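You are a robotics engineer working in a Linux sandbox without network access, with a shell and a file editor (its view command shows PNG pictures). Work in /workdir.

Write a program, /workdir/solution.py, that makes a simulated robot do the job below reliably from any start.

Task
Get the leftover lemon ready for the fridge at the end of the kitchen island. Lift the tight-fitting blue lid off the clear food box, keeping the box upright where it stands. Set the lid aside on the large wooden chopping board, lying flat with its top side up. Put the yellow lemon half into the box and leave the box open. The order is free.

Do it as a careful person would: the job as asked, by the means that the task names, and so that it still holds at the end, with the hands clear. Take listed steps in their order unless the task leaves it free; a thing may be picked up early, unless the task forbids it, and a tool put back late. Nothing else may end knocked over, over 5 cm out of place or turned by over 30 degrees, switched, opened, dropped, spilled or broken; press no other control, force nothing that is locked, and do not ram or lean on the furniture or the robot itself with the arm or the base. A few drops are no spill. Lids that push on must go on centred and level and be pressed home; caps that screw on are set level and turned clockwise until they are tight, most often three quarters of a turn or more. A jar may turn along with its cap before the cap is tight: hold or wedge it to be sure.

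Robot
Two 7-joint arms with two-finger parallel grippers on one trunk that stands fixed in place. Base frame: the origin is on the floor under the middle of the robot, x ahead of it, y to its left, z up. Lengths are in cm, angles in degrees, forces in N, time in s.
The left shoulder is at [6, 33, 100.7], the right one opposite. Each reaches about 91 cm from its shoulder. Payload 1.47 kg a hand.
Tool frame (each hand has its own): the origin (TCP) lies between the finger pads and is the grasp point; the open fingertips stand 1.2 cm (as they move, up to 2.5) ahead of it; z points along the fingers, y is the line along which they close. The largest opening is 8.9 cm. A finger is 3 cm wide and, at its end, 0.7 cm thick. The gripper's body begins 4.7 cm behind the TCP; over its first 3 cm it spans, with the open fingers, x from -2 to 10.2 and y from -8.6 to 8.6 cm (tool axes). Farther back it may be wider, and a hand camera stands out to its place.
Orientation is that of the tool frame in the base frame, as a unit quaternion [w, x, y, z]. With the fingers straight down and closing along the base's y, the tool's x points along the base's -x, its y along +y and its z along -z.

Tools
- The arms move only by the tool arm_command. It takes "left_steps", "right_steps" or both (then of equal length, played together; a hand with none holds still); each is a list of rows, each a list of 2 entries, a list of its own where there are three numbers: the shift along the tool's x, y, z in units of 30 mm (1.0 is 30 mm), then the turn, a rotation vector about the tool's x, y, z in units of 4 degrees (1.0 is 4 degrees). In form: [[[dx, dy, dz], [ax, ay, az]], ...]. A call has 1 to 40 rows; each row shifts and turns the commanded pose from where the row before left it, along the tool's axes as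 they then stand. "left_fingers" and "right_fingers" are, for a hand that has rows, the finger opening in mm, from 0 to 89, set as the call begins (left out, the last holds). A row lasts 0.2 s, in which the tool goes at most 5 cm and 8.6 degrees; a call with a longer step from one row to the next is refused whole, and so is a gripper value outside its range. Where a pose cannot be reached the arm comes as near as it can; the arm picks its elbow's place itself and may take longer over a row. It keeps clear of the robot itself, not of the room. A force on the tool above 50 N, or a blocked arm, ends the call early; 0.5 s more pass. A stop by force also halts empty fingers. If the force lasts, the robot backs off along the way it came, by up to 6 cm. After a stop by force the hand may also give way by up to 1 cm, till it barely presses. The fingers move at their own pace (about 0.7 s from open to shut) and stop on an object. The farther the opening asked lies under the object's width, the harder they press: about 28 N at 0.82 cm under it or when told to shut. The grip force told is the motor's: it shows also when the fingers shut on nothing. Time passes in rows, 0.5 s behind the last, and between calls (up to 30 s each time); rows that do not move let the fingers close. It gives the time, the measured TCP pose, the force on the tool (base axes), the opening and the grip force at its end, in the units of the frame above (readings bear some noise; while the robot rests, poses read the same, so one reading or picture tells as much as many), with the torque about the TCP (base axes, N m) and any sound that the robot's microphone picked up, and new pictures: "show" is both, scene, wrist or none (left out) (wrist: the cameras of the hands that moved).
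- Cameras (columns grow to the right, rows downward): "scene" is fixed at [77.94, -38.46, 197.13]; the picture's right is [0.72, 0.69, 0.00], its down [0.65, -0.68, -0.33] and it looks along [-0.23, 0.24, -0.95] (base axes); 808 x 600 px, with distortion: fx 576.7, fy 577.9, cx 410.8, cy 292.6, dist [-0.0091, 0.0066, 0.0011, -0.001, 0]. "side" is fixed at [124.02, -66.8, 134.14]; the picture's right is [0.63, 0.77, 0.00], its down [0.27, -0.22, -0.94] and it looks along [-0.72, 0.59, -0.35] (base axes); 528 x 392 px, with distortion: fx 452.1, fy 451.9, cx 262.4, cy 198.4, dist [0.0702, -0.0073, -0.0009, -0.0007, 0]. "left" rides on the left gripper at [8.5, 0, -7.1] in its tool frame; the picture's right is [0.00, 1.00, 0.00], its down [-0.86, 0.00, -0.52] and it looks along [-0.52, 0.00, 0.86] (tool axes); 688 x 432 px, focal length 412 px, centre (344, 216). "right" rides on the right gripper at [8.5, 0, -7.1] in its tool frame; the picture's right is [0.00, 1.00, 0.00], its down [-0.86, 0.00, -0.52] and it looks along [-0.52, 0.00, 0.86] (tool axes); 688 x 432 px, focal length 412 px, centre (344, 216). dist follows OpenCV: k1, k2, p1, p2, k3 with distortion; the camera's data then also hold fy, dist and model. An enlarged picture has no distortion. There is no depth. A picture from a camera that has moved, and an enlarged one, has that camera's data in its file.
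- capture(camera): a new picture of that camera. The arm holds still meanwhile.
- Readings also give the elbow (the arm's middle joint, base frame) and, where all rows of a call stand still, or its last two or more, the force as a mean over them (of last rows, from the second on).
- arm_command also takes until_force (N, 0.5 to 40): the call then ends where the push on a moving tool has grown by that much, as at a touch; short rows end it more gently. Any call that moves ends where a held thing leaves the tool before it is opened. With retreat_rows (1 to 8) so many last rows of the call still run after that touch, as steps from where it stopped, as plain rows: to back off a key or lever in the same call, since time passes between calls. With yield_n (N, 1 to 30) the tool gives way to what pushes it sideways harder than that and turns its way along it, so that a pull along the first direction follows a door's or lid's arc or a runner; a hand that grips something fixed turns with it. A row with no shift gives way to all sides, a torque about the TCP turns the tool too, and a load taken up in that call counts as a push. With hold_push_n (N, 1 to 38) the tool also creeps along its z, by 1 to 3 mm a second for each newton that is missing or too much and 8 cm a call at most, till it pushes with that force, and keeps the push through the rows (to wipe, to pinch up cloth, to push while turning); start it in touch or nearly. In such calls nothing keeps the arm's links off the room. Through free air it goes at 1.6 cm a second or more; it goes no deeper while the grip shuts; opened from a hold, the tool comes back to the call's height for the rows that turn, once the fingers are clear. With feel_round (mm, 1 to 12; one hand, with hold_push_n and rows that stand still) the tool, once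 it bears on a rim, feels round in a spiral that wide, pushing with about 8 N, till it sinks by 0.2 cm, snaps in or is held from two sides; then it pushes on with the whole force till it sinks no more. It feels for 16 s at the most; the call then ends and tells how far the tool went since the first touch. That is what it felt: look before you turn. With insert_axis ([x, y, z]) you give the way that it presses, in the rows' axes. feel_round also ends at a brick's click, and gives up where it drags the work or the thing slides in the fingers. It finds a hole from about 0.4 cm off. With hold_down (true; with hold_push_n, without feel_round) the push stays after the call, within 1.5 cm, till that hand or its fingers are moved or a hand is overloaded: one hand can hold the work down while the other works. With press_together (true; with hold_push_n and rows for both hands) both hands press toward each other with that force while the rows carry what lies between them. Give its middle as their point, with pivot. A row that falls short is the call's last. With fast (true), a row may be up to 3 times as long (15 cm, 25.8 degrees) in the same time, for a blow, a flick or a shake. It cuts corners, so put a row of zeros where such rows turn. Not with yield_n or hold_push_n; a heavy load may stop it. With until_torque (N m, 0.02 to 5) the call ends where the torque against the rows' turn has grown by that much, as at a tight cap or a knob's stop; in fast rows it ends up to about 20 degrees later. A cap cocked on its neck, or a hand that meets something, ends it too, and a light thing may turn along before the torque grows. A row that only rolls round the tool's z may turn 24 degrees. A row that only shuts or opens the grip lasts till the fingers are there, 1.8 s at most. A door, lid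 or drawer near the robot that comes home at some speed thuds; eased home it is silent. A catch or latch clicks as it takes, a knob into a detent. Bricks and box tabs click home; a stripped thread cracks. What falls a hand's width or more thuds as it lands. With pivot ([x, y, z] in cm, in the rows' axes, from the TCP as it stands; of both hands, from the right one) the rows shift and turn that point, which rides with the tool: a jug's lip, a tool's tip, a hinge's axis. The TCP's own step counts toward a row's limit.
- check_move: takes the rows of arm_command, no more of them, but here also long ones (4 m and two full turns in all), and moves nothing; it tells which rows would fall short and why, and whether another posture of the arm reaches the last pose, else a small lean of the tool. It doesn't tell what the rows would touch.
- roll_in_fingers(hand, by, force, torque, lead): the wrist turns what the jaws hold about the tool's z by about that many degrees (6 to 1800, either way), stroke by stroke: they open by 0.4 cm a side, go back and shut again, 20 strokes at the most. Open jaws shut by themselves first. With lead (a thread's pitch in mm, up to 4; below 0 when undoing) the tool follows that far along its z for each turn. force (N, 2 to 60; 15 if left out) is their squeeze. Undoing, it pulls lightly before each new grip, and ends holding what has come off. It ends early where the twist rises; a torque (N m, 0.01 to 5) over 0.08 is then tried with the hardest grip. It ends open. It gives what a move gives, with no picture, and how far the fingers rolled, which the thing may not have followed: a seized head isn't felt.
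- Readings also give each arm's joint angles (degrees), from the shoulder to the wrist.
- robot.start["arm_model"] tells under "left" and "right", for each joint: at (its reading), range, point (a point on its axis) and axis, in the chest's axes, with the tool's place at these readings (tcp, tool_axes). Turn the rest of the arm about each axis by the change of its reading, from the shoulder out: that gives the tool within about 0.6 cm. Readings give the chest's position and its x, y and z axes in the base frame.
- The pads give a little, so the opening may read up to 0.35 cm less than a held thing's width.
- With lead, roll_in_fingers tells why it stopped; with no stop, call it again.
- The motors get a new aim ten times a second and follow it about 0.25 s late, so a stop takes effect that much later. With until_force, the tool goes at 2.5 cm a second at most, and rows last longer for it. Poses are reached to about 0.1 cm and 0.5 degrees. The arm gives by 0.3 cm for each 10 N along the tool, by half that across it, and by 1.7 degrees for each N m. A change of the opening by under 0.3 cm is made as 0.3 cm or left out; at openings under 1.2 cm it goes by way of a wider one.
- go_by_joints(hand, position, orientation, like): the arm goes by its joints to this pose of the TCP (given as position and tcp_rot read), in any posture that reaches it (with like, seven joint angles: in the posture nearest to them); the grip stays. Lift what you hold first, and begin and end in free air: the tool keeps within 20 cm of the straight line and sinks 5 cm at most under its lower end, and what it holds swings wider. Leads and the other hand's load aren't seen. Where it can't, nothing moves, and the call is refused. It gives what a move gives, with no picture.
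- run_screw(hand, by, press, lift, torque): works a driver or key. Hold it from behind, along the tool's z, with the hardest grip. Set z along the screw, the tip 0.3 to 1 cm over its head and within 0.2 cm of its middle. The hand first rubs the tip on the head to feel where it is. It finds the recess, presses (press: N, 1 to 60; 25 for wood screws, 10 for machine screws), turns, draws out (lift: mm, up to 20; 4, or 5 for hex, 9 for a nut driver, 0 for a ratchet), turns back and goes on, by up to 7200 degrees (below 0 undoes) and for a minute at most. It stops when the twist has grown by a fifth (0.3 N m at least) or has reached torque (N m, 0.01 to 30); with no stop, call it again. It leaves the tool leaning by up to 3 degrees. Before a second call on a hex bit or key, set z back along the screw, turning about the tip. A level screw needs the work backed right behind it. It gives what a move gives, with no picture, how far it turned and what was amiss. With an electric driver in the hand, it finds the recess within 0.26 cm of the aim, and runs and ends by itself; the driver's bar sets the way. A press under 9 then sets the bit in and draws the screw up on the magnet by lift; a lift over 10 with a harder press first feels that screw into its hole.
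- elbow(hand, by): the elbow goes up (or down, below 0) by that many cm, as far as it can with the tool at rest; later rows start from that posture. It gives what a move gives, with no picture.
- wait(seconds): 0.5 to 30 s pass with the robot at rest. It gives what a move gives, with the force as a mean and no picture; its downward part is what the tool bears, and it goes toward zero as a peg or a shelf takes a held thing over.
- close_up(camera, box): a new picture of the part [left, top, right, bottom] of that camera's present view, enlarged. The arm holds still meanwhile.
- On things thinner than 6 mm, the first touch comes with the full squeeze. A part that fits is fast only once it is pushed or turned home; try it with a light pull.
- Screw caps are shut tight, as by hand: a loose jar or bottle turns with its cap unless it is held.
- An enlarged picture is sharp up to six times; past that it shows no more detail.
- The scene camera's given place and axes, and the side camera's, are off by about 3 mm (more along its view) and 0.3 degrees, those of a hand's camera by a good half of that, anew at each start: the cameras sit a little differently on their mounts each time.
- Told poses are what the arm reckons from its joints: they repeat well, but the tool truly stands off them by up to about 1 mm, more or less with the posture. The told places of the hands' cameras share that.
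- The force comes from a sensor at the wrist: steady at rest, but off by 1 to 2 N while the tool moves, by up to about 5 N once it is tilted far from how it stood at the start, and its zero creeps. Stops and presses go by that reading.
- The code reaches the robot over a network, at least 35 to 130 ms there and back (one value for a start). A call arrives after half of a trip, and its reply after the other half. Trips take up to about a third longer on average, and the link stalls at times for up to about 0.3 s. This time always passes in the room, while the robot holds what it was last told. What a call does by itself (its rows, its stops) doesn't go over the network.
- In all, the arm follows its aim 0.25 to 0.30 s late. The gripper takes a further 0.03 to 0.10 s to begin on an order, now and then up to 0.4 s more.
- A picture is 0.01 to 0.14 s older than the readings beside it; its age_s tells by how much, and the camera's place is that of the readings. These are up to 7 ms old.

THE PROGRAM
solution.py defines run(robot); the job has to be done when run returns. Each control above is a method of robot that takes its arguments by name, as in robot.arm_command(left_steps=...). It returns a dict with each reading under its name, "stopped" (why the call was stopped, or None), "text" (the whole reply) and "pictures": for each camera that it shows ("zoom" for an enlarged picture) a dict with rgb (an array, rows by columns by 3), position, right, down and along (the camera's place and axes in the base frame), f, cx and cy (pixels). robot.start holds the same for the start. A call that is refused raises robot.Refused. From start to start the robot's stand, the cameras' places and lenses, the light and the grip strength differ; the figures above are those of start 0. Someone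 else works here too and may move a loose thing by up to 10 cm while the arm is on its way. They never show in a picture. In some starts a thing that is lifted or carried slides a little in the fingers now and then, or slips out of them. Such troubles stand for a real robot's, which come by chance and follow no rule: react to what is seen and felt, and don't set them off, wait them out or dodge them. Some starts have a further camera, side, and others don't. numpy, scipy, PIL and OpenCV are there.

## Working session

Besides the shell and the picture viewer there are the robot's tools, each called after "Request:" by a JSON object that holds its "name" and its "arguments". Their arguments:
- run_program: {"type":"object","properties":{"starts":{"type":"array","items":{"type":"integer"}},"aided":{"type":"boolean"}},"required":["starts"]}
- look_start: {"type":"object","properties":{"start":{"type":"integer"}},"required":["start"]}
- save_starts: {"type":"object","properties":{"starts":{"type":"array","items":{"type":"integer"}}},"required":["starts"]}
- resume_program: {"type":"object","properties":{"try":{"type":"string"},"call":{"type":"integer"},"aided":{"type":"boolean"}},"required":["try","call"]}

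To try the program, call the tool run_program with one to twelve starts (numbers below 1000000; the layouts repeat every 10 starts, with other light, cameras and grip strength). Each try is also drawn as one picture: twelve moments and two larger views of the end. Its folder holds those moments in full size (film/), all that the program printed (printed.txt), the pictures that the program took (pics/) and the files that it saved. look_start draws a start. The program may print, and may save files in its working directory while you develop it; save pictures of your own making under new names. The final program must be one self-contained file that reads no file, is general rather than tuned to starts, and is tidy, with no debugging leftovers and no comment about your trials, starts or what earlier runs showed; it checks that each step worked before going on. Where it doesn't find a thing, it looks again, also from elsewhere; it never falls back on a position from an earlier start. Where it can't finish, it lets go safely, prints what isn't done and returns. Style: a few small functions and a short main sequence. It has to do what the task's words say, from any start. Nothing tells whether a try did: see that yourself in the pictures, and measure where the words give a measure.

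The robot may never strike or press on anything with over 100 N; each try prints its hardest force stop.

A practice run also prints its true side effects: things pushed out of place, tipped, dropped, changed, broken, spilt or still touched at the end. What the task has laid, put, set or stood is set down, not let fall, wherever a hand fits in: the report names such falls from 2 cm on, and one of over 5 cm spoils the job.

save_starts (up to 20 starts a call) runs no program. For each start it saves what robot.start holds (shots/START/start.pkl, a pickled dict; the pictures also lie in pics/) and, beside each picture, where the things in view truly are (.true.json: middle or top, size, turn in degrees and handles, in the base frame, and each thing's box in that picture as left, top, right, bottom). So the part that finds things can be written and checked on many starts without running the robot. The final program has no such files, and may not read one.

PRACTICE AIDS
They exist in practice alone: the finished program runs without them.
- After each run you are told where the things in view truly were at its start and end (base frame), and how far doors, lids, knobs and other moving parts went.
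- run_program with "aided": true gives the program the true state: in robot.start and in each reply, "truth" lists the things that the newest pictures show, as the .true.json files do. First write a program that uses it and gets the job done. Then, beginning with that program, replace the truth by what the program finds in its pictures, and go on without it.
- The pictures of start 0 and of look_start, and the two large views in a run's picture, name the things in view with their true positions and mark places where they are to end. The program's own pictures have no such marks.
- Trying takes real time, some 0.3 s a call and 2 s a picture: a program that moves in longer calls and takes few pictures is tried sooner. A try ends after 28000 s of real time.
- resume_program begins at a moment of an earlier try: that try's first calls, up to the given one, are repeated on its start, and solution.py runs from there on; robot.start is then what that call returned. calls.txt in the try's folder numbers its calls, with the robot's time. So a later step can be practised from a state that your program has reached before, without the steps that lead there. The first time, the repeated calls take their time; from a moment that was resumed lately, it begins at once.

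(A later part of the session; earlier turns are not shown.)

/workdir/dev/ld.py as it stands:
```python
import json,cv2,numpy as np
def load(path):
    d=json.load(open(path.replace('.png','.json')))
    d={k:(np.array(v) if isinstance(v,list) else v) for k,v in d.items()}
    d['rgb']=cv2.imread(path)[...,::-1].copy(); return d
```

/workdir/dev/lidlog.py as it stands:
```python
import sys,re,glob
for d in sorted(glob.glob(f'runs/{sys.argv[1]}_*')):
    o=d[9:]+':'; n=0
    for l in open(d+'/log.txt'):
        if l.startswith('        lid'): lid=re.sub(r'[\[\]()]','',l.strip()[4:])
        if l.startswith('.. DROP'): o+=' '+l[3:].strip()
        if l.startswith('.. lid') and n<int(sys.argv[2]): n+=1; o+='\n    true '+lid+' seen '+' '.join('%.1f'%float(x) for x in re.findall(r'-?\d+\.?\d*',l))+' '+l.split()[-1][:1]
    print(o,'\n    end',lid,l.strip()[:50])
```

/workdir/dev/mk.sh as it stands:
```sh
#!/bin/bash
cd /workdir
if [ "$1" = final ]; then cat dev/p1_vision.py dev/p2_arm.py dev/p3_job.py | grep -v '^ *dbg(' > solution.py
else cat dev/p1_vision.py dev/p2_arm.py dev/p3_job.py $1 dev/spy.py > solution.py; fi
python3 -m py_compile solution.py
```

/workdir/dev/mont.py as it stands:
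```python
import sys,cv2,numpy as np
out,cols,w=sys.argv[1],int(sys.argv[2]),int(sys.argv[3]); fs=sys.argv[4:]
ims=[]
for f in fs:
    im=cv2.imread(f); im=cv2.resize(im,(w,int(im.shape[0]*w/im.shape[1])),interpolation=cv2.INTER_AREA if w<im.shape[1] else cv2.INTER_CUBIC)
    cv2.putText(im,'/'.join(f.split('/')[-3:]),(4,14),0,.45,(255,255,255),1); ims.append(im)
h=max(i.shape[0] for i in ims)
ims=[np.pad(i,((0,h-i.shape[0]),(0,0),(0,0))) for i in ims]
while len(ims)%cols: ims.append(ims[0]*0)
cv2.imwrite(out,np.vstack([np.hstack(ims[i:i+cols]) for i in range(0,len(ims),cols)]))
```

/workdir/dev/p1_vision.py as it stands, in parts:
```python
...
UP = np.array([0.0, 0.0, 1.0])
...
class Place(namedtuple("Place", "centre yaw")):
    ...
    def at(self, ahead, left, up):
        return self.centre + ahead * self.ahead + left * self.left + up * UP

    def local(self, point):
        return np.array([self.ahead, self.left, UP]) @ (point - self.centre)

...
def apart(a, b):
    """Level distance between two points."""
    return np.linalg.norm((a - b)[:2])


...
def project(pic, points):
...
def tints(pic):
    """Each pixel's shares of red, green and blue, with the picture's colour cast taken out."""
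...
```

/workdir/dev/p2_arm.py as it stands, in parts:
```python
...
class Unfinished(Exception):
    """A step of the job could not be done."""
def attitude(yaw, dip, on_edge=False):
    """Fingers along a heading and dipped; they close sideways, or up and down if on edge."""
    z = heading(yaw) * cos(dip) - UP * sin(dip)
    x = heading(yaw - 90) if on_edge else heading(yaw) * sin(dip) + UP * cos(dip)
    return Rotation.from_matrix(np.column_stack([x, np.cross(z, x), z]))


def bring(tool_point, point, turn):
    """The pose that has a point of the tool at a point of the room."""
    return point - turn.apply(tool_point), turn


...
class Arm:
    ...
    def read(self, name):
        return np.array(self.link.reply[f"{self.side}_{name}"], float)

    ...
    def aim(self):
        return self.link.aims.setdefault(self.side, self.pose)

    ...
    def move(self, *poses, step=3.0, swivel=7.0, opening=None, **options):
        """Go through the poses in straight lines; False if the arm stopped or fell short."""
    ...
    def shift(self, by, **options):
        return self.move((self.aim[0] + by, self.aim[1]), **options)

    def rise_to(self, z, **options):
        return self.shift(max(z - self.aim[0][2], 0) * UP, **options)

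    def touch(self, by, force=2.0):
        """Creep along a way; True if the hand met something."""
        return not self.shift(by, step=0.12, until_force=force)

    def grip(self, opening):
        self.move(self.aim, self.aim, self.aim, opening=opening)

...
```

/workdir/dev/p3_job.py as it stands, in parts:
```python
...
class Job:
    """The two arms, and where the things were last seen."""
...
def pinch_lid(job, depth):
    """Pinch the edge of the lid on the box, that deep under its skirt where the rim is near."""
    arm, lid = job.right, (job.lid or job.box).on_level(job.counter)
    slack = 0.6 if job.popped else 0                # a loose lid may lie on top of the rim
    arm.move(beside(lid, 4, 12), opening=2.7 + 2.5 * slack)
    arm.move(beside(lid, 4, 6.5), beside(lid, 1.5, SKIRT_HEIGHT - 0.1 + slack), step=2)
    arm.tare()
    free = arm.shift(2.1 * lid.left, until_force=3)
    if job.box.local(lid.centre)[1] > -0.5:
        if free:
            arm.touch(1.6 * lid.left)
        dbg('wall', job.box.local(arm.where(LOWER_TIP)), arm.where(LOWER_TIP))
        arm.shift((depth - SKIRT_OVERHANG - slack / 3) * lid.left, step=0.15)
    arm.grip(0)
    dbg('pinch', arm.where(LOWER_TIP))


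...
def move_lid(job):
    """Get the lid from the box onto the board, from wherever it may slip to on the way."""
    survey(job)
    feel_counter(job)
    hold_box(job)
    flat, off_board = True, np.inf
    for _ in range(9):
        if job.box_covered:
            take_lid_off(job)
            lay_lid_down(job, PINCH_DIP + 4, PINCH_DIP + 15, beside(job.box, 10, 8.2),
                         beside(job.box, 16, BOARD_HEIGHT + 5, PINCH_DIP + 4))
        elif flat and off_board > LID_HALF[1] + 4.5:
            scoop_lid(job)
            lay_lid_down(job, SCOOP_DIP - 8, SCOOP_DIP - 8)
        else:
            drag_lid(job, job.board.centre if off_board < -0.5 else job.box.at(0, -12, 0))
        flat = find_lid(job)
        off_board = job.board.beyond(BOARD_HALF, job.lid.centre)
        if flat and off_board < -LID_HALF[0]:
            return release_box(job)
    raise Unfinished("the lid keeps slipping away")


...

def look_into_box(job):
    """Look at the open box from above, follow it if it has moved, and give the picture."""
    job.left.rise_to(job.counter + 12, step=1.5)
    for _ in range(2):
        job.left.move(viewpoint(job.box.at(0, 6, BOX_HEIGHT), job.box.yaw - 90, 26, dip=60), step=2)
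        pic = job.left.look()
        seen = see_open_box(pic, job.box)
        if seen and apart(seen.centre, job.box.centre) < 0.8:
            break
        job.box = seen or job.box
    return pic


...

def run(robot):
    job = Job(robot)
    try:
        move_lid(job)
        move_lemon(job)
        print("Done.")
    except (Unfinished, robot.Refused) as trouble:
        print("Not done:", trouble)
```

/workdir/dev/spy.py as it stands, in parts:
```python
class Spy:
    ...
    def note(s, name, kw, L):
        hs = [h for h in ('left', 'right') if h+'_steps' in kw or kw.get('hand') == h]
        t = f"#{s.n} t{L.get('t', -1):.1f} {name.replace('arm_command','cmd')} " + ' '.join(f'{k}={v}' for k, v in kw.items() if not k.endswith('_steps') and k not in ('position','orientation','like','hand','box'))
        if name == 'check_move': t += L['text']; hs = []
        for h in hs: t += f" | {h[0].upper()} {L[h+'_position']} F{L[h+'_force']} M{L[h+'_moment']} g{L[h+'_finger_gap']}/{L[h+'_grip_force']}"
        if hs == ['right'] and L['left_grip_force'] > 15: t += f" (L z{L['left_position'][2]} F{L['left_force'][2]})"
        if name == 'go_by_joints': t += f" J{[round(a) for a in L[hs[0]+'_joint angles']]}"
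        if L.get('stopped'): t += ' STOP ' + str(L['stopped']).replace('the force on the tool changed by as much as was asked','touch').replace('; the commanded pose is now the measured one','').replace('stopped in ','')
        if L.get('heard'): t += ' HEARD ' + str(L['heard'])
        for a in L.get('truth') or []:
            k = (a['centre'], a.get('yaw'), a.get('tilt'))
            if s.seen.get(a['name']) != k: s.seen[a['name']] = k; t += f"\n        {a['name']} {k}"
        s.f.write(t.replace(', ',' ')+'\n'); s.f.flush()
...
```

Request:
{"name": "run_program", "arguments": {"starts": [0,1,2,3,4,5,6,7,8,9], "aided": true}}

```text
start 0: the program ran to its end; ended at 127 s after 81 calls; force stops 0; side effects: none; picture: runs/023_start0/film.png
truly, at the start (base frame, cm): food box middle [56.8, -0.9, 94.3], turned 177.0 degrees; lid middle [56.8, -0.9, 97.2], turned 177.0 degrees; wooden board middle [55.9, -36.9, 92.3], turned 177.0 degrees; lemon half middle [73.2, 26.3, 92.7], turned 87.0 degrees
truly, at the end (base frame, cm): food box middle [57.0, -1.0, 94.3], turned 177.0 degrees; lid middle [55.6, -36.8, 95.3], turned 177.0 degrees; wooden board middle [55.9, -36.9, 92.3], turned 177.0 degrees; lemon half middle [73.2, 26.3, 92.7], turned 87.0 degrees
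Done.

start 1: the program ran to its end; ended at 193 s after 98 calls; force stops 0; side effects: food box is still touched; food box/cap doesn't lie flat; picture: runs/023_start1/film.png
truly, at the start (base frame, cm): food box middle [56.9, 10.4, 94.7], turned -177.0 degrees; lid middle [56.9, 10.4, 97.7], turned -177.0 degrees; wooden board middle [60.1, -25.5, 92.8], turned -177.0 degrees; lemon half middle [70.2, 39.2, 93.2], turned 93.0 degrees
truly, at the end (base frame, cm): food box middle [57.1, 10.3, 94.8], turned -176.0 degrees; lid middle [58.6, 2.1, 95.5], turned -173.0 degrees; wooden board middle [60.1, -25.5, 92.8], turned -177.0 degrees; lemon half middle [70.2, 39.2, 93.2], turned 93.0 degrees; orange half middle [88.8, 30.3, 93.6], turned 93.0 degrees
Not done: the lid keeps slipping away

start 2: the program ran to its end; ended at 216 s after 104 calls; force stops 0; side effects: food box is still touched; picture: runs/023_start2/film.png
truly, at the start (base frame, cm): food box middle [57.7, 6.3, 94.4], turned -178.0 degrees; lid middle [57.7, 6.3, 97.3], turned -178.0 degrees; wooden board middle [60.0, -29.6, 92.5], turned -178.0 degrees; lemon half middle [71.7, 34.8, 92.8], turned 92.0 degrees
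truly, at the end (base frame, cm): food box middle [57.9, 6.3, 94.4], turned -178.0 degrees; lid middle [58.6, -3.5, 92.2], turned 180.0 degrees; wooden board middle [60.0, -29.6, 92.5], turned -178.0 degrees; lemon half middle [71.7, 34.8, 92.8], turned 92.0 degrees; orange half middle [90.1, 25.5, 93.2], turned 92.0 degrees
Not done: the lid keeps slipping away

start 3: the program ran to its end; ended at 118 s after 72 calls; force stops 0; side effects: none; picture: runs/023_start3/film.png
truly, at the start (base frame, cm): food box middle [58.3, 12.7, 94.6], turned -176.0 degrees; lid middle [58.3, 12.7, 97.5], turned -176.0 degrees; wooden board middle [61.8, -23.1, 92.7], turned -176.0 degrees; lemon half middle [71.3, 41.7, 93.0], turned 94.0 degrees
truly, at the end (base frame, cm): food box middle [58.5, 13.1, 94.6], turned -175.0 degrees; lid middle [62.2, -23.5, 95.6], turned -177.0 degrees; wooden board middle [61.8, -23.1, 92.7], turned -176.0 degrees; lemon half middle [71.3, 41.7, 93.0], turned 94.0 degrees
Done.

start 4: the program ran to its end; ended at 134 s after 81 calls; force stops 0; side effects: none; picture: runs/023_start4/film.png
truly, at the start (base frame, cm): food box middle [61.0, 10.9, 94.8], turned -175.0 degrees; lid middle [61.0, 10.9, 97.7], turned -175.0 degrees; wooden board middle [65.3, -24.8, 92.9], turned -175.0 degrees; lemon half middle [73.5, 40.2, 93.3], turned 95.0 degrees
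truly, at the end (base frame, cm): food box middle [61.2, 11.0, 94.8], turned -175.0 degrees; lid middle [64.9, -24.9, 95.8], turned -176.0 degrees; wooden board middle [65.3, -24.8, 92.9], turned -175.0 degrees; lemon half middle [73.5, 40.2, 93.3], turned 95.0 degrees
truly, parts that move: island towel cabinet top drawer slides from 0 (shut) to 408 (open) mm: 51.1 at the start, 51.1 to 51.1 on the way, 51.1 at the end
Done.

start 5: the program ran to its end; ended at 183 s after 109 calls; force stops 0; side effects: none; picture: runs/023_start5/film.png
truly, at the start (base frame, cm): food box middle [59.9, 12.2, 93.6], turned -176.0 degrees; lid middle [59.9, 12.2, 96.6], turned -176.0 degrees; wooden board middle [63.7, -23.6, 91.7], turned -176.0 degrees; lemon half middle [72.7, 41.3, 92.1], turned 94.0 degrees
truly, at the end (base frame, cm): food box middle [60.2, 11.9, 93.7], turned -175.0 degrees; lid middle [64.0, -24.2, 94.7], turned -176.0 degrees; wooden board middle [63.7, -23.6, 91.7], turned -176.0 degrees; lemon half middle [72.7, 41.3, 92.1], turned 94.0 degrees
Done.

start 6: the program ran to its end; ended at 251 s after 125 calls; force stops 0; side effects: food box is still touched; lid was let fall 3 cm into its place; picture: runs/023_start6/film.png
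truly, at the start (base frame, cm): food box middle [57.6, 3.1, 95.1], turned 177.0 degrees; lid middle [57.6, 3.1, 98.0], turned 177.0 degrees; wooden board middle [56.9, -32.9, 93.2], turned 177.0 degrees; lemon half middle [73.9, 30.4, 93.5], turned 87.0 degrees
truly, at the end (base frame, cm): food box middle [57.8, 3.2, 95.1], turned 178.0 degrees; lid middle [60.1, -6.2, 92.9], turned 179.0 degrees; wooden board middle [56.9, -32.9, 93.2], turned 177.0 degrees; lemon half middle [73.9, 30.4, 93.5], turned 87.0 degrees; orange half middle [91.4, 19.5, 93.9], turned 87.0 degrees
Not done: the lid keeps slipping away

start 7: the program ran to its end; ended at 92 s after 54 calls; force stops 0; side effects: none; picture: runs/023_start7/film.png
truly, at the start (base frame, cm): food box middle [52.6, 2.4, 94.4], turned 177.0 degrees; lid middle [52.6, 2.4, 97.3], turned 177.0 degrees; wooden board middle [51.5, -33.6, 92.5], turned 177.0 degrees; lemon half middle [69.3, 29.4, 92.8], turned 87.0 degrees
truly, at the end (base frame, cm): food box middle [52.9, 2.4, 94.4], turned 177.0 degrees; lid middle [51.5, -33.4, 95.4], turned 172.0 degrees; wooden board middle [51.5, -33.6, 92.5], turned 177.0 degrees; lemon half middle [69.3, 29.4, 92.8], turned 87.0 degrees
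truly, parts that move: island towel cabinet top drawer slides from 0 (shut) to 408 (open) mm: 58.4 at the start, 58.4 to 58.4 on the way, 58.4 at the end
Done.

start 8: the program ran to its end; ended at 149 s after 96 calls; force stops 0; side effects: none; picture: runs/023_start8/film.png
truly, at the start (base frame, cm): food box middle [61.8, 8.4, 94.0], turned -179.0 degrees; lid middle [61.8, 8.4, 96.9], turned -179.0 degrees; wooden board middle [63.2, -27.5, 92.1], turned -179.0 degrees; lemon half middle [76.4, 36.6, 92.4], turned 91.0 degrees
truly, at the end (base frame, cm): food box middle [61.9, 8.5, 94.0], turned -179.0 degrees; lid middle [63.6, -28.0, 95.0], turned -179.0 degrees; wooden board middle [63.2, -27.5, 92.1], turned -179.0 degrees; lemon half middle [76.4, 36.6, 92.4], turned 91.0 degrees
Done.

start 9: the program ran to its end; ended at 93 s after 52 calls; force stops 0; side effects: none; picture: runs/023_start9/film.png
truly, at the start (base frame, cm): food box middle [56.3, 5.6, 93.6], turned -177.0 degrees; lid middle [56.3, 5.6, 96.5], turned -177.0 degrees; wooden board middle [59.1, -30.3, 91.7], turned -177.0 degrees; lemon half middle [69.9, 34.3, 92.0], turned 93.0 degrees
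truly, at the end (base frame, cm): food box middle [56.6, 5.8, 93.6], turned -178.0 degrees; lid middle [59.5, -29.3, 94.6], turned -177.0 degrees; wooden board middle [59.1, -30.3, 91.7], turned -177.0 degrees; lemon half middle [69.9, 34.3, 92.0], turned 93.0 degrees
Done.
```

```bash
cd /workdir; python3 dev/lidlog.py 023 4
```

```text
start0: DROP 0.7
    true 56.9 -2.2 97.8 178.0 11 seen 57.0 -2.3 97.1 -1.9 T
    true 56.9 -1.6 97.8 178.0 10 seen 57.0 -1.7 97.1 -2.0 T
    true 57.0 -1.0 97.3 178.0 0 seen 57.1 -1.1 96.5 -2.1 T
    true 55.6 -36.8 95.3 177.0 0 seen 55.7 -36.9 94.3 -3.0 T 
    end 55.6 -36.8 95.3 177.0 0 >> Done.
start1: DROP 2.5
    true 58.8 2.8 95.6 -171.0 42 seen 58.7 3.2 95.7 9.3 F
    true 58.9 2.3 95.5 -171.0 40 seen 59.1 2.7 95.7 8.6 F
    true 58.8 2.2 95.5 -172.0 40 seen 59.0 2.6 95.7 8.2 F
    true 58.8 2.2 95.5 -172.0 40 seen 58.9 2.6 95.7 7.9 F 
    end 58.6 2.1 95.5 -173.0 40 >> Not done: the lid keeps slipping away
start2: DROP 4
    true 59.1 -11.6 92.2 180.0 180 seen 59.2 -11.7 91.8 -0.4 T
    true 59.1 -11.6 92.2 180.0 180 seen 59.2 -11.7 91.8 -0.4 T
    true 59.1 -11.6 92.2 180.0 180 seen 59.2 -11.7 91.8 -0.5 T
    true 59.1 -11.6 92.2 180.0 180 seen 59.2 -11.7 91.8 -0.3 T 
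    end 58.6 -3.5 92.2 180.0 180 >> Not done: the lid keeps slipping away
start3: DROP 6
    true 60.9 5.7 95.5 -167.0 42 seen 61.1 6.2 95.6 12.7 F
    true 60.7 3.6 93.4 -170.0 0 seen 60.7 3.8 92.3 10.0 T
    true 62.2 -23.5 95.6 -177.0 0 seen 62.2 -23.3 94.3 3.1 T 
    end 62.2 -23.5 95.6 -177.0 0 >> Done.
start4: DROP 0
    true 61.0 9.7 99.0 -177.0 14 seen 61.3 9.8 98.5 4.5 T
    true 61.2 10.4 98.6 -177.0 10 seen 61.4 10.3 98.1 3.4 T
    true 61.2 10.8 98.5 -177.0 8 seen 61.4 10.7 98.0 3.9 T
    true 64.9 -24.9 95.8 -176.0 0 seen 65.1 -24.9 94.8 4.0 T 
    end 64.9 -24.9 95.8 -176.0 0 >> Done.
start5: DROP 1.5
    true 60.6 9.9 97.4 -174.0 14 seen 60.5 9.8 96.5 6.0 T
    true 60.5 10.4 97.3 -175.0 12 seen 60.4 10.3 96.5 5.2 T
    true 60.3 10.9 97.2 -175.0 10 seen 60.2 10.7 96.4 5.2 T
    true 60.3 11.3 97.2 -175.0 10 seen 60.2 11.1 96.4 4.9 T 
    end 64.0 -24.2 94.7 -176.0 0 >> Done.
start6: DROP 5
    true 58.4 -12.5 92.9 160.0 180 seen 58.4 -12.5 92.4 -19.6 T
    true 58.4 -12.5 92.9 160.0 180 seen 58.5 -12.5 92.4 -19.6 T
    true 58.4 -12.5 92.9 160.0 180 seen 58.4 -12.5 92.4 -19.6 T
    true 58.4 -12.5 92.9 160.0 180 seen 58.4 -12.5 92.4 -19.5 T 
    end 60.1 -6.2 92.9 179.0 180 >> Not done: the lid keeps slipping away
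start7: DROP 27
    true 50.8 -24.3 95.4 172.0 0 seen 50.8 -24.5 94.1 -7.9 T
    true 51.5 -33.4 95.4 172.0 0 seen 51.5 -33.7 94.0 -7.9 T 
    end 51.5 -33.4 95.4 172.0 0 >> Done.
start8: DROP 3.2
    true 62.2 5.8 97.8 -176.0 16 seen 62.1 5.8 96.8 4.0 T
    true 62.1 6.6 97.8 -175.0 13 seen 62.0 6.6 97.0 4.8 T
    true 62.0 7.1 97.7 -175.0 11 seen 62.0 7.0 96.9 4.7 T
    true 62.0 7.6 97.8 -176.0 11 seen 61.9 7.5 97.0 4.2 T 
    end 63.6 -28.0 95.0 -179.0 0 >> Done.
start9: DROP 29
    true 58.0 -23.7 94.6 -177.0 0 seen 58.2 -23.7 93.3 2.8 T
    true 59.5 -29.3 94.6 -177.0 0 seen 59.6 -29.4 93.3 2.9 T 
    end 59.5 -29.3 94.6 -177.0 0 >> Done.
```

```bash
cd /workdir; g(){ sed -n '/^.. lid/,$p' runs/023_start$1/log.txt | sed -n "$2p" | sed 's/cmd //; s/^  */    /; s/ M\[[^]]*\]//; s/(L z[^)]*)//; s/; the comm.*//' | grep -v 'capture\|board\|food' | cut -c1-140; }; g 8 1,13; g 1 1,20;  python3 dev/mont.py /tmp/m.png 3 430 $(ls runs/023_start8/pics/*right.png | sed -n 2p) $(ls runs/023_start4/pics/*right.png | sed -n 2p) $(ls runs/023_start2/pics/*right.png | sed -n 2p)
```

```text
.. lid Place(centre=array([62.12,  5.75, 96.82]), yaw=4.007833002680845) True
#39 t58.1 right_fingers=42.0 | R [61.35 -5.64 104.5] F[1.9 0.0 2.7] g4.15/0.0 
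#40 t59.6  | R [61.2 -3.06 97.98] F[1.9 -0.6 2.4] g4.15/0.1 
#41 t61.0 until_force=3 | R [61.06 -1.0 97.99] F[1.9 -0.2 2.3] g4.15/0.0 
    lid ([62.2 5.9 97.8] -175.0 15)
#42 t62.6 right_fingers=0.0 | R [61.02 -0.98 98.02] F[1.8 -0.3 2.4] g0.0/23.2 
    lid ([62.1 6.6 97.8] -175.0 13)
.. pinch [60.86  1.33 96.72]
#43 t64.8  | R [61.09 -4.13 98.23] F[1.9 -0.2 2.4] g0.0/23.1 
#44 t65.9  | R [61.05 -4.04 107.04] F[1.9 -0.2 2.3] g0.0/21.9 
#46 t69.0 right_fingers=89.0 | R [57.96 0.55 120.96] F[1.8 0.0 1.0] g8.88/0.1 
.. lid Place(centre=array([58.69,  3.18, 95.74]), yaw=9.31966781616211) False
#43 t65.4  | R [58.53 4.26 106.21] F[-0.2 0.2 0.4] g8.88/0.2 
    lid ([58.8 2.7 95.6] -171.0 42)
#44 t71.2 until_force=2 | R [58.55 4.41 100.36] F[-0.1 0.1 0.1] g8.88/0.1  STOP row 26 (right hand): touch
    lid ([58.9 2.6 95.6] -171.0 41)
#45 t76.9 hold_push_n=5 | R [57.4 0.35 96.97] F[0.1 -0.1 0.2] g8.88/0.0 
    lid ([58.9 2.3 95.5] -171.0 40)
#46 t78.6  | R [57.45 0.38 104.41] F[0.0 -0.1 -0.2] g8.88/0.0 
#48 t80.8 right_fingers=89.0 | R [52.64 -2.09 118.15] F[0.3 -0.1 0.0] g8.88/0.1 
.. lid Place(centre=array([59.07,  2.71, 95.74]), yaw=8.595479011535645) False
#50 t83.4  | R [58.82 4.61 102.94] F[0.1 0.0 -0.2] g8.88/0.1 
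#51 t86.5 until_force=2 | R [58.81 4.71 100.33] F[0.2 -0.3 0.6] g8.88/0.0  STOP row 13 (right hand): touch
    lid ([59.0 2.3 95.5] -171.0 40)
#52 t91.8 hold_push_n=5 | R [57.29 1.13 97.62] F[0.5 -0.5 2.8] g8.88/0.0 
    lid ([58.8 2.3 95.5] -172.0 40)
#53 t93.5  | R [57.24 1.14 104.82] F[0.0 -0.2 -0.1] g8.88/0.0 
    lid ([58.9 2.2 95.5] -172.0 40)
```

View /tmp/m.png

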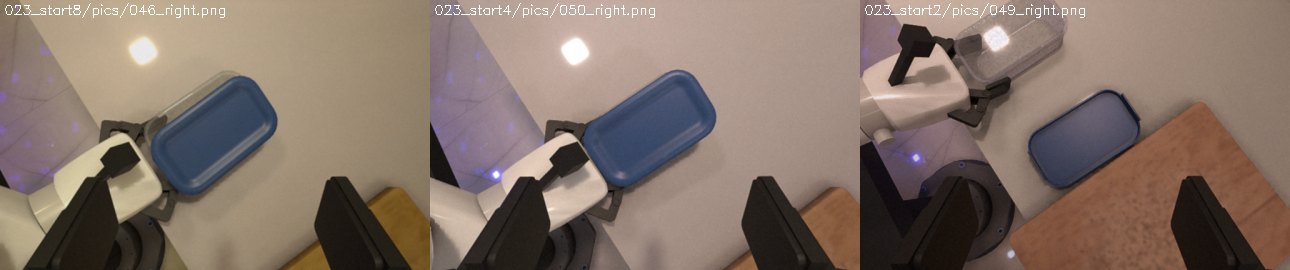

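```bash
cd /workdir; python3 - <<'E'
s=open('dev/p3_job.py').read()
s=s.replace('''    free = arm.shift(2.1 * lid.left, until_force=3)
    if job.box.local(lid.centre)[1] > -0.5:
''','''    overhang = np.clip(-job.box.local(lid.centre)[1], 0, 1.1)
    free = arm.shift((2 + overhang) * lid.left, until_force=3)
    if overhang < 0.5:
''')
s=s[:s.index('def run(robot)')]+'''# ----------------------------------------------------------------------------- the job

def clear_hands(job):
    """Set down whatever a hand still holds, let go of it and draw back."""
    for arm in (job.right, job.left):
        if arm.holding:
            arm.move(arm.pose)
            arm.touch(-20 * UP)
            arm.grip(arm.read("finger_gap") + 1.1)
            arm.shift(arm.aim[1].apply([0, 0, -7]), step=1)
        arm.rise_to(job.counter + 15)


def attempt(job, part, shortfall):
    try:
        part(job)
        return True
    except (Unfinished, job.link.robot.Refused) as trouble:
        print(f"Not done: {shortfall} ({trouble}).")
        if job.box:
            clear_hands(job)
        return False


def run(robot):
    job = Job(robot)
    lid_done = attempt(job, move_lid, "the lid is not flat on the board")
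    lemon_done = attempt(job, move_lemon, "the lemon is not in the box")
    if lid_done and lemon_done:
        print("Done: the lid lies on the board and the lemon is in the open box.")
'''
s=s.replace('''    look_into_box(job)
    for _ in range(8):''','''    if job.box_covered:
        raise Unfinished("the box is not open")
    look_into_box(job)
    for _ in range(8):''')
open('dev/p3_job.py','w').write(s)
E
cat > dev/rep.py <<'E'
import sys,re,glob,numpy as np
num=lambda s:[float(x) for x in re.findall(r'-?\d+\.?\d*(?:e-?\d+)?',s)]
for d in sorted(glob.glob(f'runs/{sys.argv[1]}_*')):
    o=d[14:]+':'; tp=0
    for l in open(d+'/log.txt'):
        if l.startswith('#') and 't-1' not in l: t=num(l)[1]; n=int(num(l)[0])
        if 'HEARD' in l: o+=f" {l.split('HEARD')[1].strip()}"; tp=t if 'pop' in l else tp
        if 'left the tool' in l and 'fingers' not in l: o+=f" LOST#{n}{l.split('|')[1][1]}+{t-tp:.1f}s"
        elif 'STOP' in l and 'left the tool' not in l and not re.search(r'touch;',l): o+=f" #{n}"+l.split('STOP')[1][:70].strip()
        if 'REFUSED' in l or 'REACH' in l: o+=' '+l[:25].strip()+'!'
        if l.startswith('.. wall'): o+=f' w{num(l)[1]:.2f}'
        if l.startswith('.. lid'): o+=' lid'+l.split()[-1][0]
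        if l.startswith('.. open box'): o+=f' b{num(l)[-1]:.2f}'
        if l.startswith('.. lemon'): o+=' l' if 'Place' in l else ' NONE'
        if l.startswith('.. squeeze'): o+=' sq%.0f/%.2f'%tuple(num(l)); tp=t
        if l.startswith('.. held') and 'True' in l: o+=' heldX'
        if l.startswith('.. short'): o+=' s%.2f'%num(l)[0]
        if l.startswith('>>'): o+=' '+l[3:].strip()[:4 if 'Done' in l else 90]
    print(o)
E
python3 - <<'E'
s=open('/workdir/dev/spy.py').read()
s=s.replace("        if L.get('heard')","        if 'out of reach' in L.get('text',''): t += ' REACH'\n        if L.get('heard')")
open('/workdir/dev/spy.py','w').write(s)
E
dev/mk.sh
```

```text
(no output)
```

Request:
{"name": "run_program", "arguments": {"starts": [1,3,11,12,13,14,15,16,17,18,19,20]}}

```text
start 1: the program ran to its end; ended at 150 s after 98 calls; force stops 0; side effects: none; picture: runs/024_start1/film.png
truly, at the start (base frame, cm): food box middle [56.9, 10.4, 94.7], turned -177.0 degrees; lid middle [56.9, 10.4, 97.7], turned -177.0 degrees; wooden board middle [60.1, -25.5, 92.8], turned -177.0 degrees; lemon half middle [70.2, 39.2, 93.2], turned 93.0 degrees
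truly, at the end (base frame, cm): food box middle [57.2, 10.3, 94.8], turned -176.0 degrees; lid middle [61.7, -25.7, 95.8], turned -177.0 degrees; wooden board middle [60.1, -25.5, 92.8], turned -177.0 degrees; lemon half middle [57.1, 10.0, 93.6], turned 0.0 degrees; orange half middle [88.8, 30.3, 93.6], turned 93.0 degrees
Done: the lid lies on the board and the lemon is in the open box.

start 3: the program ran to its end; ended at 110 s after 73 calls; force stops 0; side effects: none; picture: runs/024_start3/film.png
truly, at the start (base frame, cm): food box middle [58.3, 12.7, 94.6], turned -176.0 degrees; lid middle [58.3, 12.7, 97.5], turned -176.0 degrees; wooden board middle [61.8, -23.1, 92.7], turned -176.0 degrees; lemon half middle [71.3, 41.7, 93.0], turned 94.0 degrees
truly, at the end (base frame, cm): food box middle [58.4, 12.7, 94.6], turned -176.0 degrees; lid middle [61.1, -22.0, 95.6], turned -176.0 degrees; wooden board middle [61.8, -23.1, 92.7], turned -176.0 degrees; lemon half middle [58.6, 12.4, 93.4], turned -8.0 degrees; orange half middle [89.9, 33.0, 93.4], turned 94.0 degrees
Done: the lid lies on the board and the lemon is in the open box.

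start 11: the program ran to its end; ended at 119 s after 71 calls; force stops 0; side effects: none; picture: runs/024_start11/film.png
truly, at the start (base frame, cm): food box middle [56.9, 10.4, 94.7], turned -177.0 degrees; lid middle [56.9, 10.4, 97.7], turned -177.0 degrees; wooden board middle [60.1, -25.5, 92.8], turned -177.0 degrees; lemon half middle [70.2, 39.2, 93.2], turned 93.0 degrees
truly, at the end (base frame, cm): food box middle [57.1, 10.4, 94.8], turned -177.0 degrees; lid middle [59.9, -25.6, 95.8], turned -177.0 degrees; wooden board middle [60.1, -25.5, 92.8], turned -177.0 degrees; lemon half middle [56.9, 10.0, 93.6], turned 0.0 degrees; orange half middle [88.8, 30.3, 93.6], turned 93.0 degrees
Done: the lid lies on the board and the lemon is in the open box.

start 12: the program ran to its end; ended at 115 s after 74 calls; force stops 0; side effects: none; picture: runs/024_start12/film.png
truly, at the start (base frame, cm): food box middle [57.7, 6.3, 94.4], turned -178.0 degrees; lid middle [57.7, 6.3, 97.3], turned -178.0 degrees; wooden board middle [60.0, -29.6, 92.5], turned -178.0 degrees; lemon half middle [71.7, 34.8, 92.8], turned 92.0 degrees
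truly, at the end (base frame, cm): food box middle [57.9, 6.4, 94.4], turned -178.0 degrees; lid middle [59.5, -28.6, 95.4], turned -180.0 degrees; wooden board middle [60.0, -29.6, 92.5], turned -178.0 degrees; lemon half middle [57.8, 6.6, 93.2], turned -1.0 degrees; orange half middle [90.1, 25.5, 93.2], turned 92.0 degrees
Done: the lid lies on the board and the lemon is in the open box.

start 13: the program ran to its end; ended at 147 s after 93 calls; force stops 0; side effects: none; picture: runs/024_start13/film.png
truly, at the start (base frame, cm): food box middle [58.3, 12.7, 94.6], turned -176.0 degrees; lid middle [58.3, 12.7, 97.5], turned -176.0 degrees; wooden board middle [61.8, -23.1, 92.7], turned -176.0 degrees; lemon half middle [71.3, 41.7, 93.0], turned 94.0 degrees
truly, at the end (base frame, cm): food box middle [58.5, 12.8, 94.6], turned -176.0 degrees; lid middle [61.1, -24.0, 95.6], turned -176.0 degrees; wooden board middle [61.8, -23.1, 92.7], turned -176.0 degrees; lemon half middle [58.0, 12.8, 93.4], turned -31.0 degrees; orange half middle [89.9, 33.0, 93.4], turned 94.0 degrees
Done: the lid lies on the board and the lemon is in the open box.

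start 14: the program ran to its end; ended at 211 s after 140 calls; force stops 0; side effects: none; picture: runs/024_start14/film.png
truly, at the start (base frame, cm): food box middle [61.1, 10.9, 94.8], turned -175.0 degrees; lid middle [61.1, 10.9, 97.7], turned -175.0 degrees; wooden board middle [65.3, -24.9, 92.9], turned -175.0 degrees; lemon half middle [73.5, 40.1, 93.3], turned 95.0 degrees
truly, at the end (base frame, cm): food box middle [61.3, 10.8, 94.8], turned -175.0 degrees; lid middle [64.4, -24.8, 95.8], turned -175.0 degrees; wooden board middle [65.3, -24.9, 92.9], turned -175.0 degrees; lemon half middle [61.3, 10.7, 93.7], turned -13.0 degrees; orange half middle [92.3, 31.8, 93.7], turned 95.0 degrees
truly, parts that move: island towel cabinet top drawer slides from 0 (shut) to 408 (open) mm: 51.1 at the start, 51.1 to 51.1 on the way, 51.1 at the end
Done: the lid lies on the board and the lemon is in the open box.

start 15: the program ran to its end; ended at 116 s after 71 calls; force stops 0; side effects: none; picture: runs/024_start15/film.png
truly, at the start (base frame, cm): food box middle [60.0, 12.2, 93.6], turned -176.0 degrees; lid middle [60.0, 12.2, 96.6], turned -176.0 degrees; wooden board middle [63.7, -23.6, 91.7], turned -176.0 degrees; lemon half middle [72.7, 41.2, 92.1], turned 94.0 degrees
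truly, at the end (base frame, cm): food box middle [60.1, 12.2, 93.7], turned -176.0 degrees; lid middle [64.1, -23.4, 94.7], turned -175.0 degrees; wooden board middle [63.7, -23.6, 91.7], turned -176.0 degrees; lemon half middle [60.1, 12.2, 92.5], turned 2.0 degrees; orange half middle [91.5, 32.7, 92.5], turned 94.0 degrees
Done: the lid lies on the board and the lemon is in the open box.

start 16: the program ran to its end; ended at 115 s after 74 calls; force stops 0; side effects: none; picture: runs/024_start16/film.png
truly, at the start (base frame, cm): food box middle [57.6, 3.1, 95.1], turned 177.0 degrees; lid middle [57.6, 3.1, 98.0], turned 177.0 degrees; wooden board middle [56.9, -32.9, 93.2], turned 177.0 degrees; lemon half middle [73.9, 30.4, 93.5], turned 87.0 degrees
truly, at the end (base frame, cm): food box middle [57.8, 3.3, 95.1], turned 177.0 degrees; lid middle [56.5, -31.9, 96.1], turned 177.0 degrees; wooden board middle [56.9, -32.9, 93.2], turned 177.0 degrees; lemon half middle [57.5, 2.8, 93.9], turned 10.0 degrees; orange half middle [91.4, 19.5, 93.9], turned 87.0 degrees
Done: the lid lies on the board and the lemon is in the open box.

start 17: the program ran to its end; ended at 108 s after 71 calls; force stops 0; side effects: none; picture: runs/024_start17/film.png
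truly, at the start (base frame, cm): food box middle [52.6, 2.4, 94.4], turned 177.0 degrees; lid middle [52.6, 2.4, 97.3], turned 177.0 degrees; wooden board middle [51.5, -33.6, 92.5], turned 177.0 degrees; lemon half middle [69.3, 29.4, 92.8], turned 87.0 degrees
truly, at the end (base frame, cm): food box middle [52.8, 2.3, 94.4], turned 177.0 degrees; lid middle [50.9, -34.2, 95.4], turned 177.0 degrees; wooden board middle [51.5, -33.6, 92.5], turned 177.0 degrees; lemon half middle [52.7, 2.4, 93.3], turned -4.0 degrees; orange half middle [86.7, 18.4, 93.2], turned 87.0 degrees
truly, parts that move: island towel cabinet top drawer slides from 0 (shut) to 408 (open) mm: 58.4 at the start, 58.4 to 58.4 on the way, 58.4 at the end
Done: the lid lies on the board and the lemon is in the open box.

start 18: the program ran to its end; ended at 140 s after 93 calls; force stops 0; side effects: none; picture: runs/024_start18/film.png
truly, at the start (base frame, cm): food box middle [61.8, 8.4, 94.0], turned -179.0 degrees; lid middle [61.8, 8.4, 96.9], turned -179.0 degrees; wooden board middle [63.2, -27.5, 92.1], turned -179.0 degrees; lemon half middle [76.4, 36.6, 92.4], turned 91.0 degrees
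truly, at the end (base frame, cm): food box middle [62.0, 8.7, 94.0], turned -180.0 degrees; lid middle [63.8, -28.0, 95.0], turned -180.0 degrees; wooden board middle [63.2, -27.5, 92.1], turned -179.0 degrees; lemon half middle [61.6, 8.5, 92.8], turned -19.0 degrees; orange half middle [94.6, 26.8, 92.8], turned 91.0 degrees
Done: the lid lies on the board and the lemon is in the open box.

start 19: the program ran to its end; ended at 104 s after 69 calls; force stops 0; side effects: none; picture: runs/024_start19/film.png
truly, at the start (base frame, cm): food box middle [56.3, 5.6, 93.6], turned -177.0 degrees; lid middle [56.3, 5.6, 96.5], turned -177.0 degrees; wooden board middle [59.1, -30.3, 91.7], turned -177.0 degrees; lemon half middle [69.9, 34.3, 92.0], turned 93.0 degrees
truly, at the end (base frame, cm): food box middle [56.4, 5.5, 93.6], turned -177.0 degrees; lid middle [59.1, -28.9, 94.6], turned -178.0 degrees; wooden board middle [59.1, -30.3, 91.7], turned -177.0 degrees; lemon half middle [56.6, 5.8, 92.4], turned 5.0 degrees; orange half middle [88.3, 25.2, 92.4], turned 93.0 degrees
Done: the lid lies on the board and the lemon is in the open box.

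start 20: the program ran to its end; ended at 121 s after 84 calls; force stops 0; side effects: none; picture: runs/024_start20/film.png
truly, at the start (base frame, cm): food box middle [56.8, -0.9, 94.3], turned 177.0 degrees; lid middle [56.8, -0.9, 97.2], turned 177.0 degrees; wooden board middle [55.9, -36.9, 92.3], turned 177.0 degrees; lemon half middle [73.2, 26.3, 92.7], turned 87.0 degrees
truly, at the end (base frame, cm): food box middle [57.0, -0.8, 94.3], turned 177.0 degrees; lid middle [55.5, -37.2, 95.3], turned 176.0 degrees; wooden board middle [55.9, -36.9, 92.3], turned 177.0 degrees; lemon half middle [59.7, 7.5, 93.0], turned -94.0 degrees; orange half middle [90.7, 15.3, 93.1], turned 87.0 degrees
Not done: the lemon is not in the box (the lemon is nowhere to be seen).
```

```bash
cd /workdir; python3 dev/rep.py 024
```

```text
1: w-3.73 pop lidT b0.85 l l sq11/0.42 LOST#67L+2.2s heldX s7.16 b0.85 l l sq10/0.38 s0.55 b0.86 Done
11: w-3.80 pop lidT b0.88 l l sq13/0.37 s0.32 b0.89 Done
12: w-3.89 pop LOST#31R+7.7s lidT b0.88 l NONE l l sq12/0.44 s0.05 b0.89 Done
13: w-3.84 pop lidT b0.89 l l sq12/0.34 LOST#65L+4.7s s6.80 b0.87 l l sq11/0.33 s0.00 b0.89 Done
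14: w-3.80 pop lidT b0.80 l l sq13/0.41 LOST#67L+4.1s s7.01 b0.83 l l sq13/0.34 LOST#88L+1.7s heldX s6.28 b0.78 l l sq12/0.36 LOST#110L+1.5s heldX s4.77 b0.81 l l sq13/0.44 s0.01 b0.83 Done
15: w-3.82 pop lidT b0.92 l l sq9/0.41 s0.08 b0.93 Done
16: w-3.81 pop lidT b0.82 l l l sq12/0.34 s0.13 b0.79 Done
17: w-3.83 pop lidT b0.81 l l sq10/0.39 s-0.02 b0.84 Done
18: w-3.84 pop lidT b0.88 l l sq11/0.46 LOST#64L+4.0s s6.97 b0.88 l l sq9/0.40 s0.01 b0.90 Done
19: w-3.82 pop LOST#31R+7.4s lidT b0.61 b0.60 l l sq11/0.38 s0.01 b0.62 Done
20: w-3.66 pop lidT b0.75 l l sq10/0.36 LOST#66L+5.9s s6.89 b0.73 Not done: the lemon is not in the box (the lemon is nowhere to be seen).
3: w-3.89 pop lidT b0.95 l l l sq12/0.39 LOST#69L+7.1s s5.42 b0.92 Done
```

```bash
cd /workdir; f(){ echo == $1; sed -n "/^#$2 /,/^#$3 /p" runs/024_start$1/log.txt | sed 's/ M\[[^]]*\]//; s/cmd //; s/Place(centre=array//; s/^  */    /; s/(L z[^)]*)//; s/; the comm.*//' | grep -v capture | cut -c1-150; }; f 12 29 32; f 19 29 32; f 3 68 70; f 20 66 99; python3 dev/mont.py /tmp/m.png 3 430 $(ls runs/024_start20/pics/*.png | tail -8 | head -6)
```

```text
== 12
#29 t45.6  | R [56.7 -0.46 99.26] F[-1.2 -1.9 -0.7] g1.72/28.1 
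#30 t46.9  | R [56.67 -0.47 100.92] F[-0.6 -1.8 -0.7] g1.72/27.6 
#31 t51.5  | R [58.18 -35.88 100.29] F[-1.0 -1.8 -0.5] g0.0/22.9  STOP row 16 (right hand): the held thing left the tool
#32 t53.7  | R [58.3 -38.9 100.63] F[-0.8 -1.6 -0.3] g0.0/22.2 
== 19
#29 t43.3  | R [55.41 -1.41 98.31] F[1.5 0.2 -0.7] g1.71/27.8 
#30 t44.5  | R [55.41 -1.47 99.97] F[1.1 -0.3 -0.8] g1.71/27.7 
#31 t49.0  | R [58.2 -36.1 99.27] F[0.8 0.0 -0.7] g0.0/23.0  STOP row 16 (right hand): the held thing left the tool
#32 t51.3  | R [58.34 -39.1 99.55] F[1.0 0.0 -0.8] g0.0/22.5 
== 3
#68 t103.5  | L [58.31 12.79 100.98] F[-0.1 0.2 -0.5] g5.32/11.7
#69 t104.6 until_force=2 | L [58.39 12.81 99.75] F[-0.1 -0.1 0.1] g4.79/0.0 STOP row 4 (left hand): the held thing left the tool
.. short 5.420485067189404
#70 t106.0 left_fingers=59.9 | L [58.39 12.8 99.76] F[-0.3 -0.1 0.3] g6.0/0.0
== 20
#66 t101.1  | L [58.22 1.82 101.02] F[-0.2 0.1 0.3] g4.87/0.0 STOP row 15 (left hand): the held thing left the tool
.. short 6.890271964907683
#67 t102.5 left_fingers=60.7 | L [58.23 1.83 101.0] F[-0.1 0.1 0.2] g6.08/0.0
#68 t103.5  | L [58.2 1.89 103.21] F[-0.3 0.1 0.2] g6.08/0.0
#69 t105.4  | L [57.36 8.45 113.16] F[-0.1 0.1 -0.2] g6.08/0.0
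.. open box ([56.99, -0.85, 97.38]), yaw=-2.9370783607840973) 0.7293341
.. in box None
#72 t109.2 left_fingers=89.0 | L [58.57 26.55 114.49] F[-0.1 0.3 0.6] g8.88/0.0
#74 t111.3 left_fingers=89.0 | L [45.72 11.26 114.43] F[0.4 0.6 0.2] g8.88/0.1
#76 t113.8 left_fingers=89.0 | L [70.73 9.88 114.41] F[0.1 0.3 0.9] g8.88/0.0
#78 t117.2 left_fingers=89.0 | L [47.45 44.25 114.26] F[-0.1 -0.1 0.2] g8.88/0.1
#80 t119.7 left_fingers=89.0 | L [72.51 42.91 114.38] F[-0.1 0.4 0.7] g8.88/0.1
>> Not done: the lemon is not in the box (the lemon is nowhere to be seen).
#83 t120.7  | R [50.87 -43.28 121.14] F[-0.2 0.7 0.9] g8.88/0.1
#84 t121.4  | L [72.5 42.92 114.29] F[-0.2 0.3 0.2] g8.88/0.1
```

View /tmp/m.png

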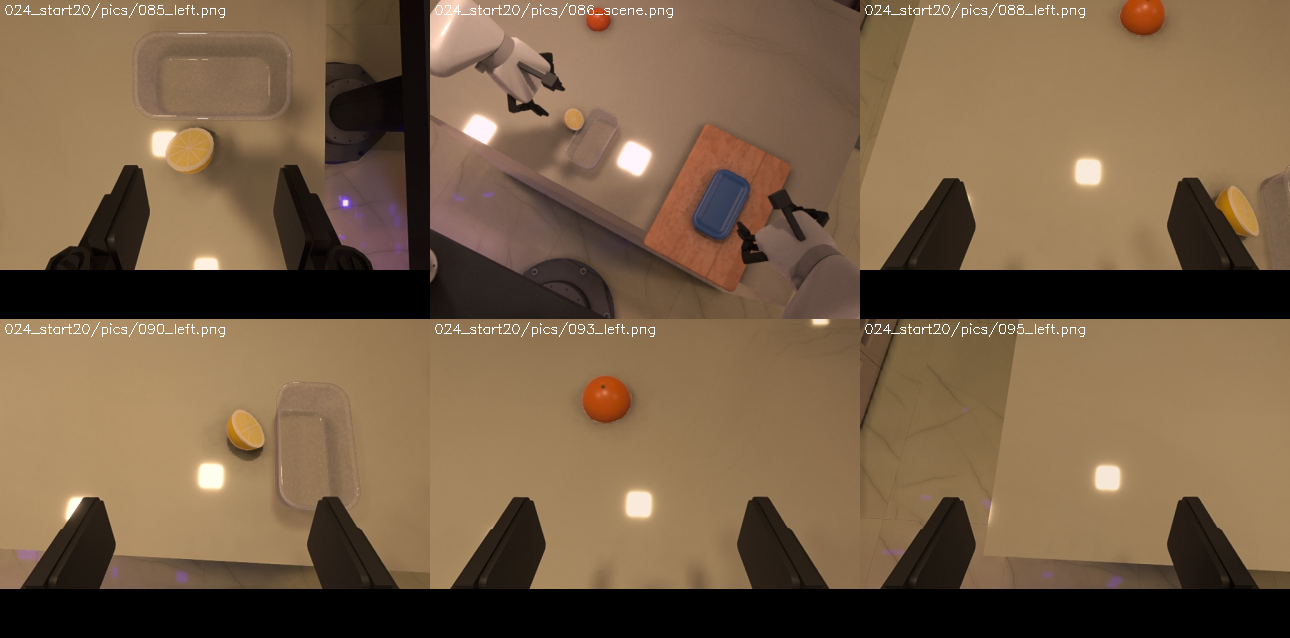

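```bash
cd /workdir; cat > /tmp/c.py <<'E'
import sys; sys.path.insert(0,'dev')
import p1_vision as V, numpy as np, cv2
from ld import load
out=[]
for f in ['085_left','086_scene','090_left']:
    p=load(f'runs/024_start20/pics/{f}.png'); r,g,b=V.tints(p)
    x,y=V.project(p,np.array([59.7,7.2,94.0])).astype(int); h=int(5*p['f']/np.linalg.norm(p['position']-[59.7,7.2,94]))
    print(f,p['rgb'][y,x],np.round((g-b)[y,x-h:x+h:h//8],2),np.round((r/g)[y,x],2))
    c=lambda a:cv2.resize(a[y-h:y+h,x-h:x+h],(200,200),interpolation=0)
    out.append(np.hstack([c(p['rgb'][...,::-1]),cv2.cvtColor(np.uint8(np.clip(c(g-b)/.25,0,1)*255),8)]))
cv2.imwrite('/tmp/m.png',np.hstack(out))
E
python3 /tmp/c.py
cat > dev/x3.py <<'E'

_low = lower_into_box; _n=[0]
def lower_into_box(job):
    """test: open the fingers over the rim"""
    _n[0]+=1
    if _n[0]>1: return _low(job)
    u,v=DROPS[min(DROPS,key=lambda k:apart(np.array(k),job.box.centre[:2]))]
    arm=job.left; arm.shift(8*UP)
    arm.move(bring(np.array([0,0,2.3]),job.box.at(u,v,7.4),attitude(job.box.yaw-90,80)))
    arm.grip(7); arm.grip(7); dbg('DROP',u,v)
DROPS={(56.8,-0.9):(2,4.8),(56.9,10.4):(2,5.5),(57.7,6.3):(2,3.8),(58.3,12.7):(2,6.3),(61,10.9):(1,3),(59.9,12.2):(2,4.3),(57.6,3.1):(8.8,1),(52.6,2.4):(0,-5.3),(61.8,8.4):(3,5),(56.3,5.6):(1,2.3)}
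E
```

```text
085_left [194 146  75] [-0.01 -0.1  -0.1  -0.05  0.09  0.09  0.08  0.07  0.11  0.13  0.14  0.13
  0.    0.    0.    0.    0.01  0.  ] 1.08
086_scene [199 145  86] [ 0.01  0.01  0.01  0.01  0.01  0.03  0.08  0.11  0.11  0.07  0.06  0.11
  0.12  0.08 -0.   -0.01 -0.01] 1.08
090_left [206 155  82] [ 0.01  0.    0.    0.    0.    0.26  0.26  0.02  0.06  0.12  0.07  0.09
  0.09  0.    0.01 -0.   -0.04] 1.08
```

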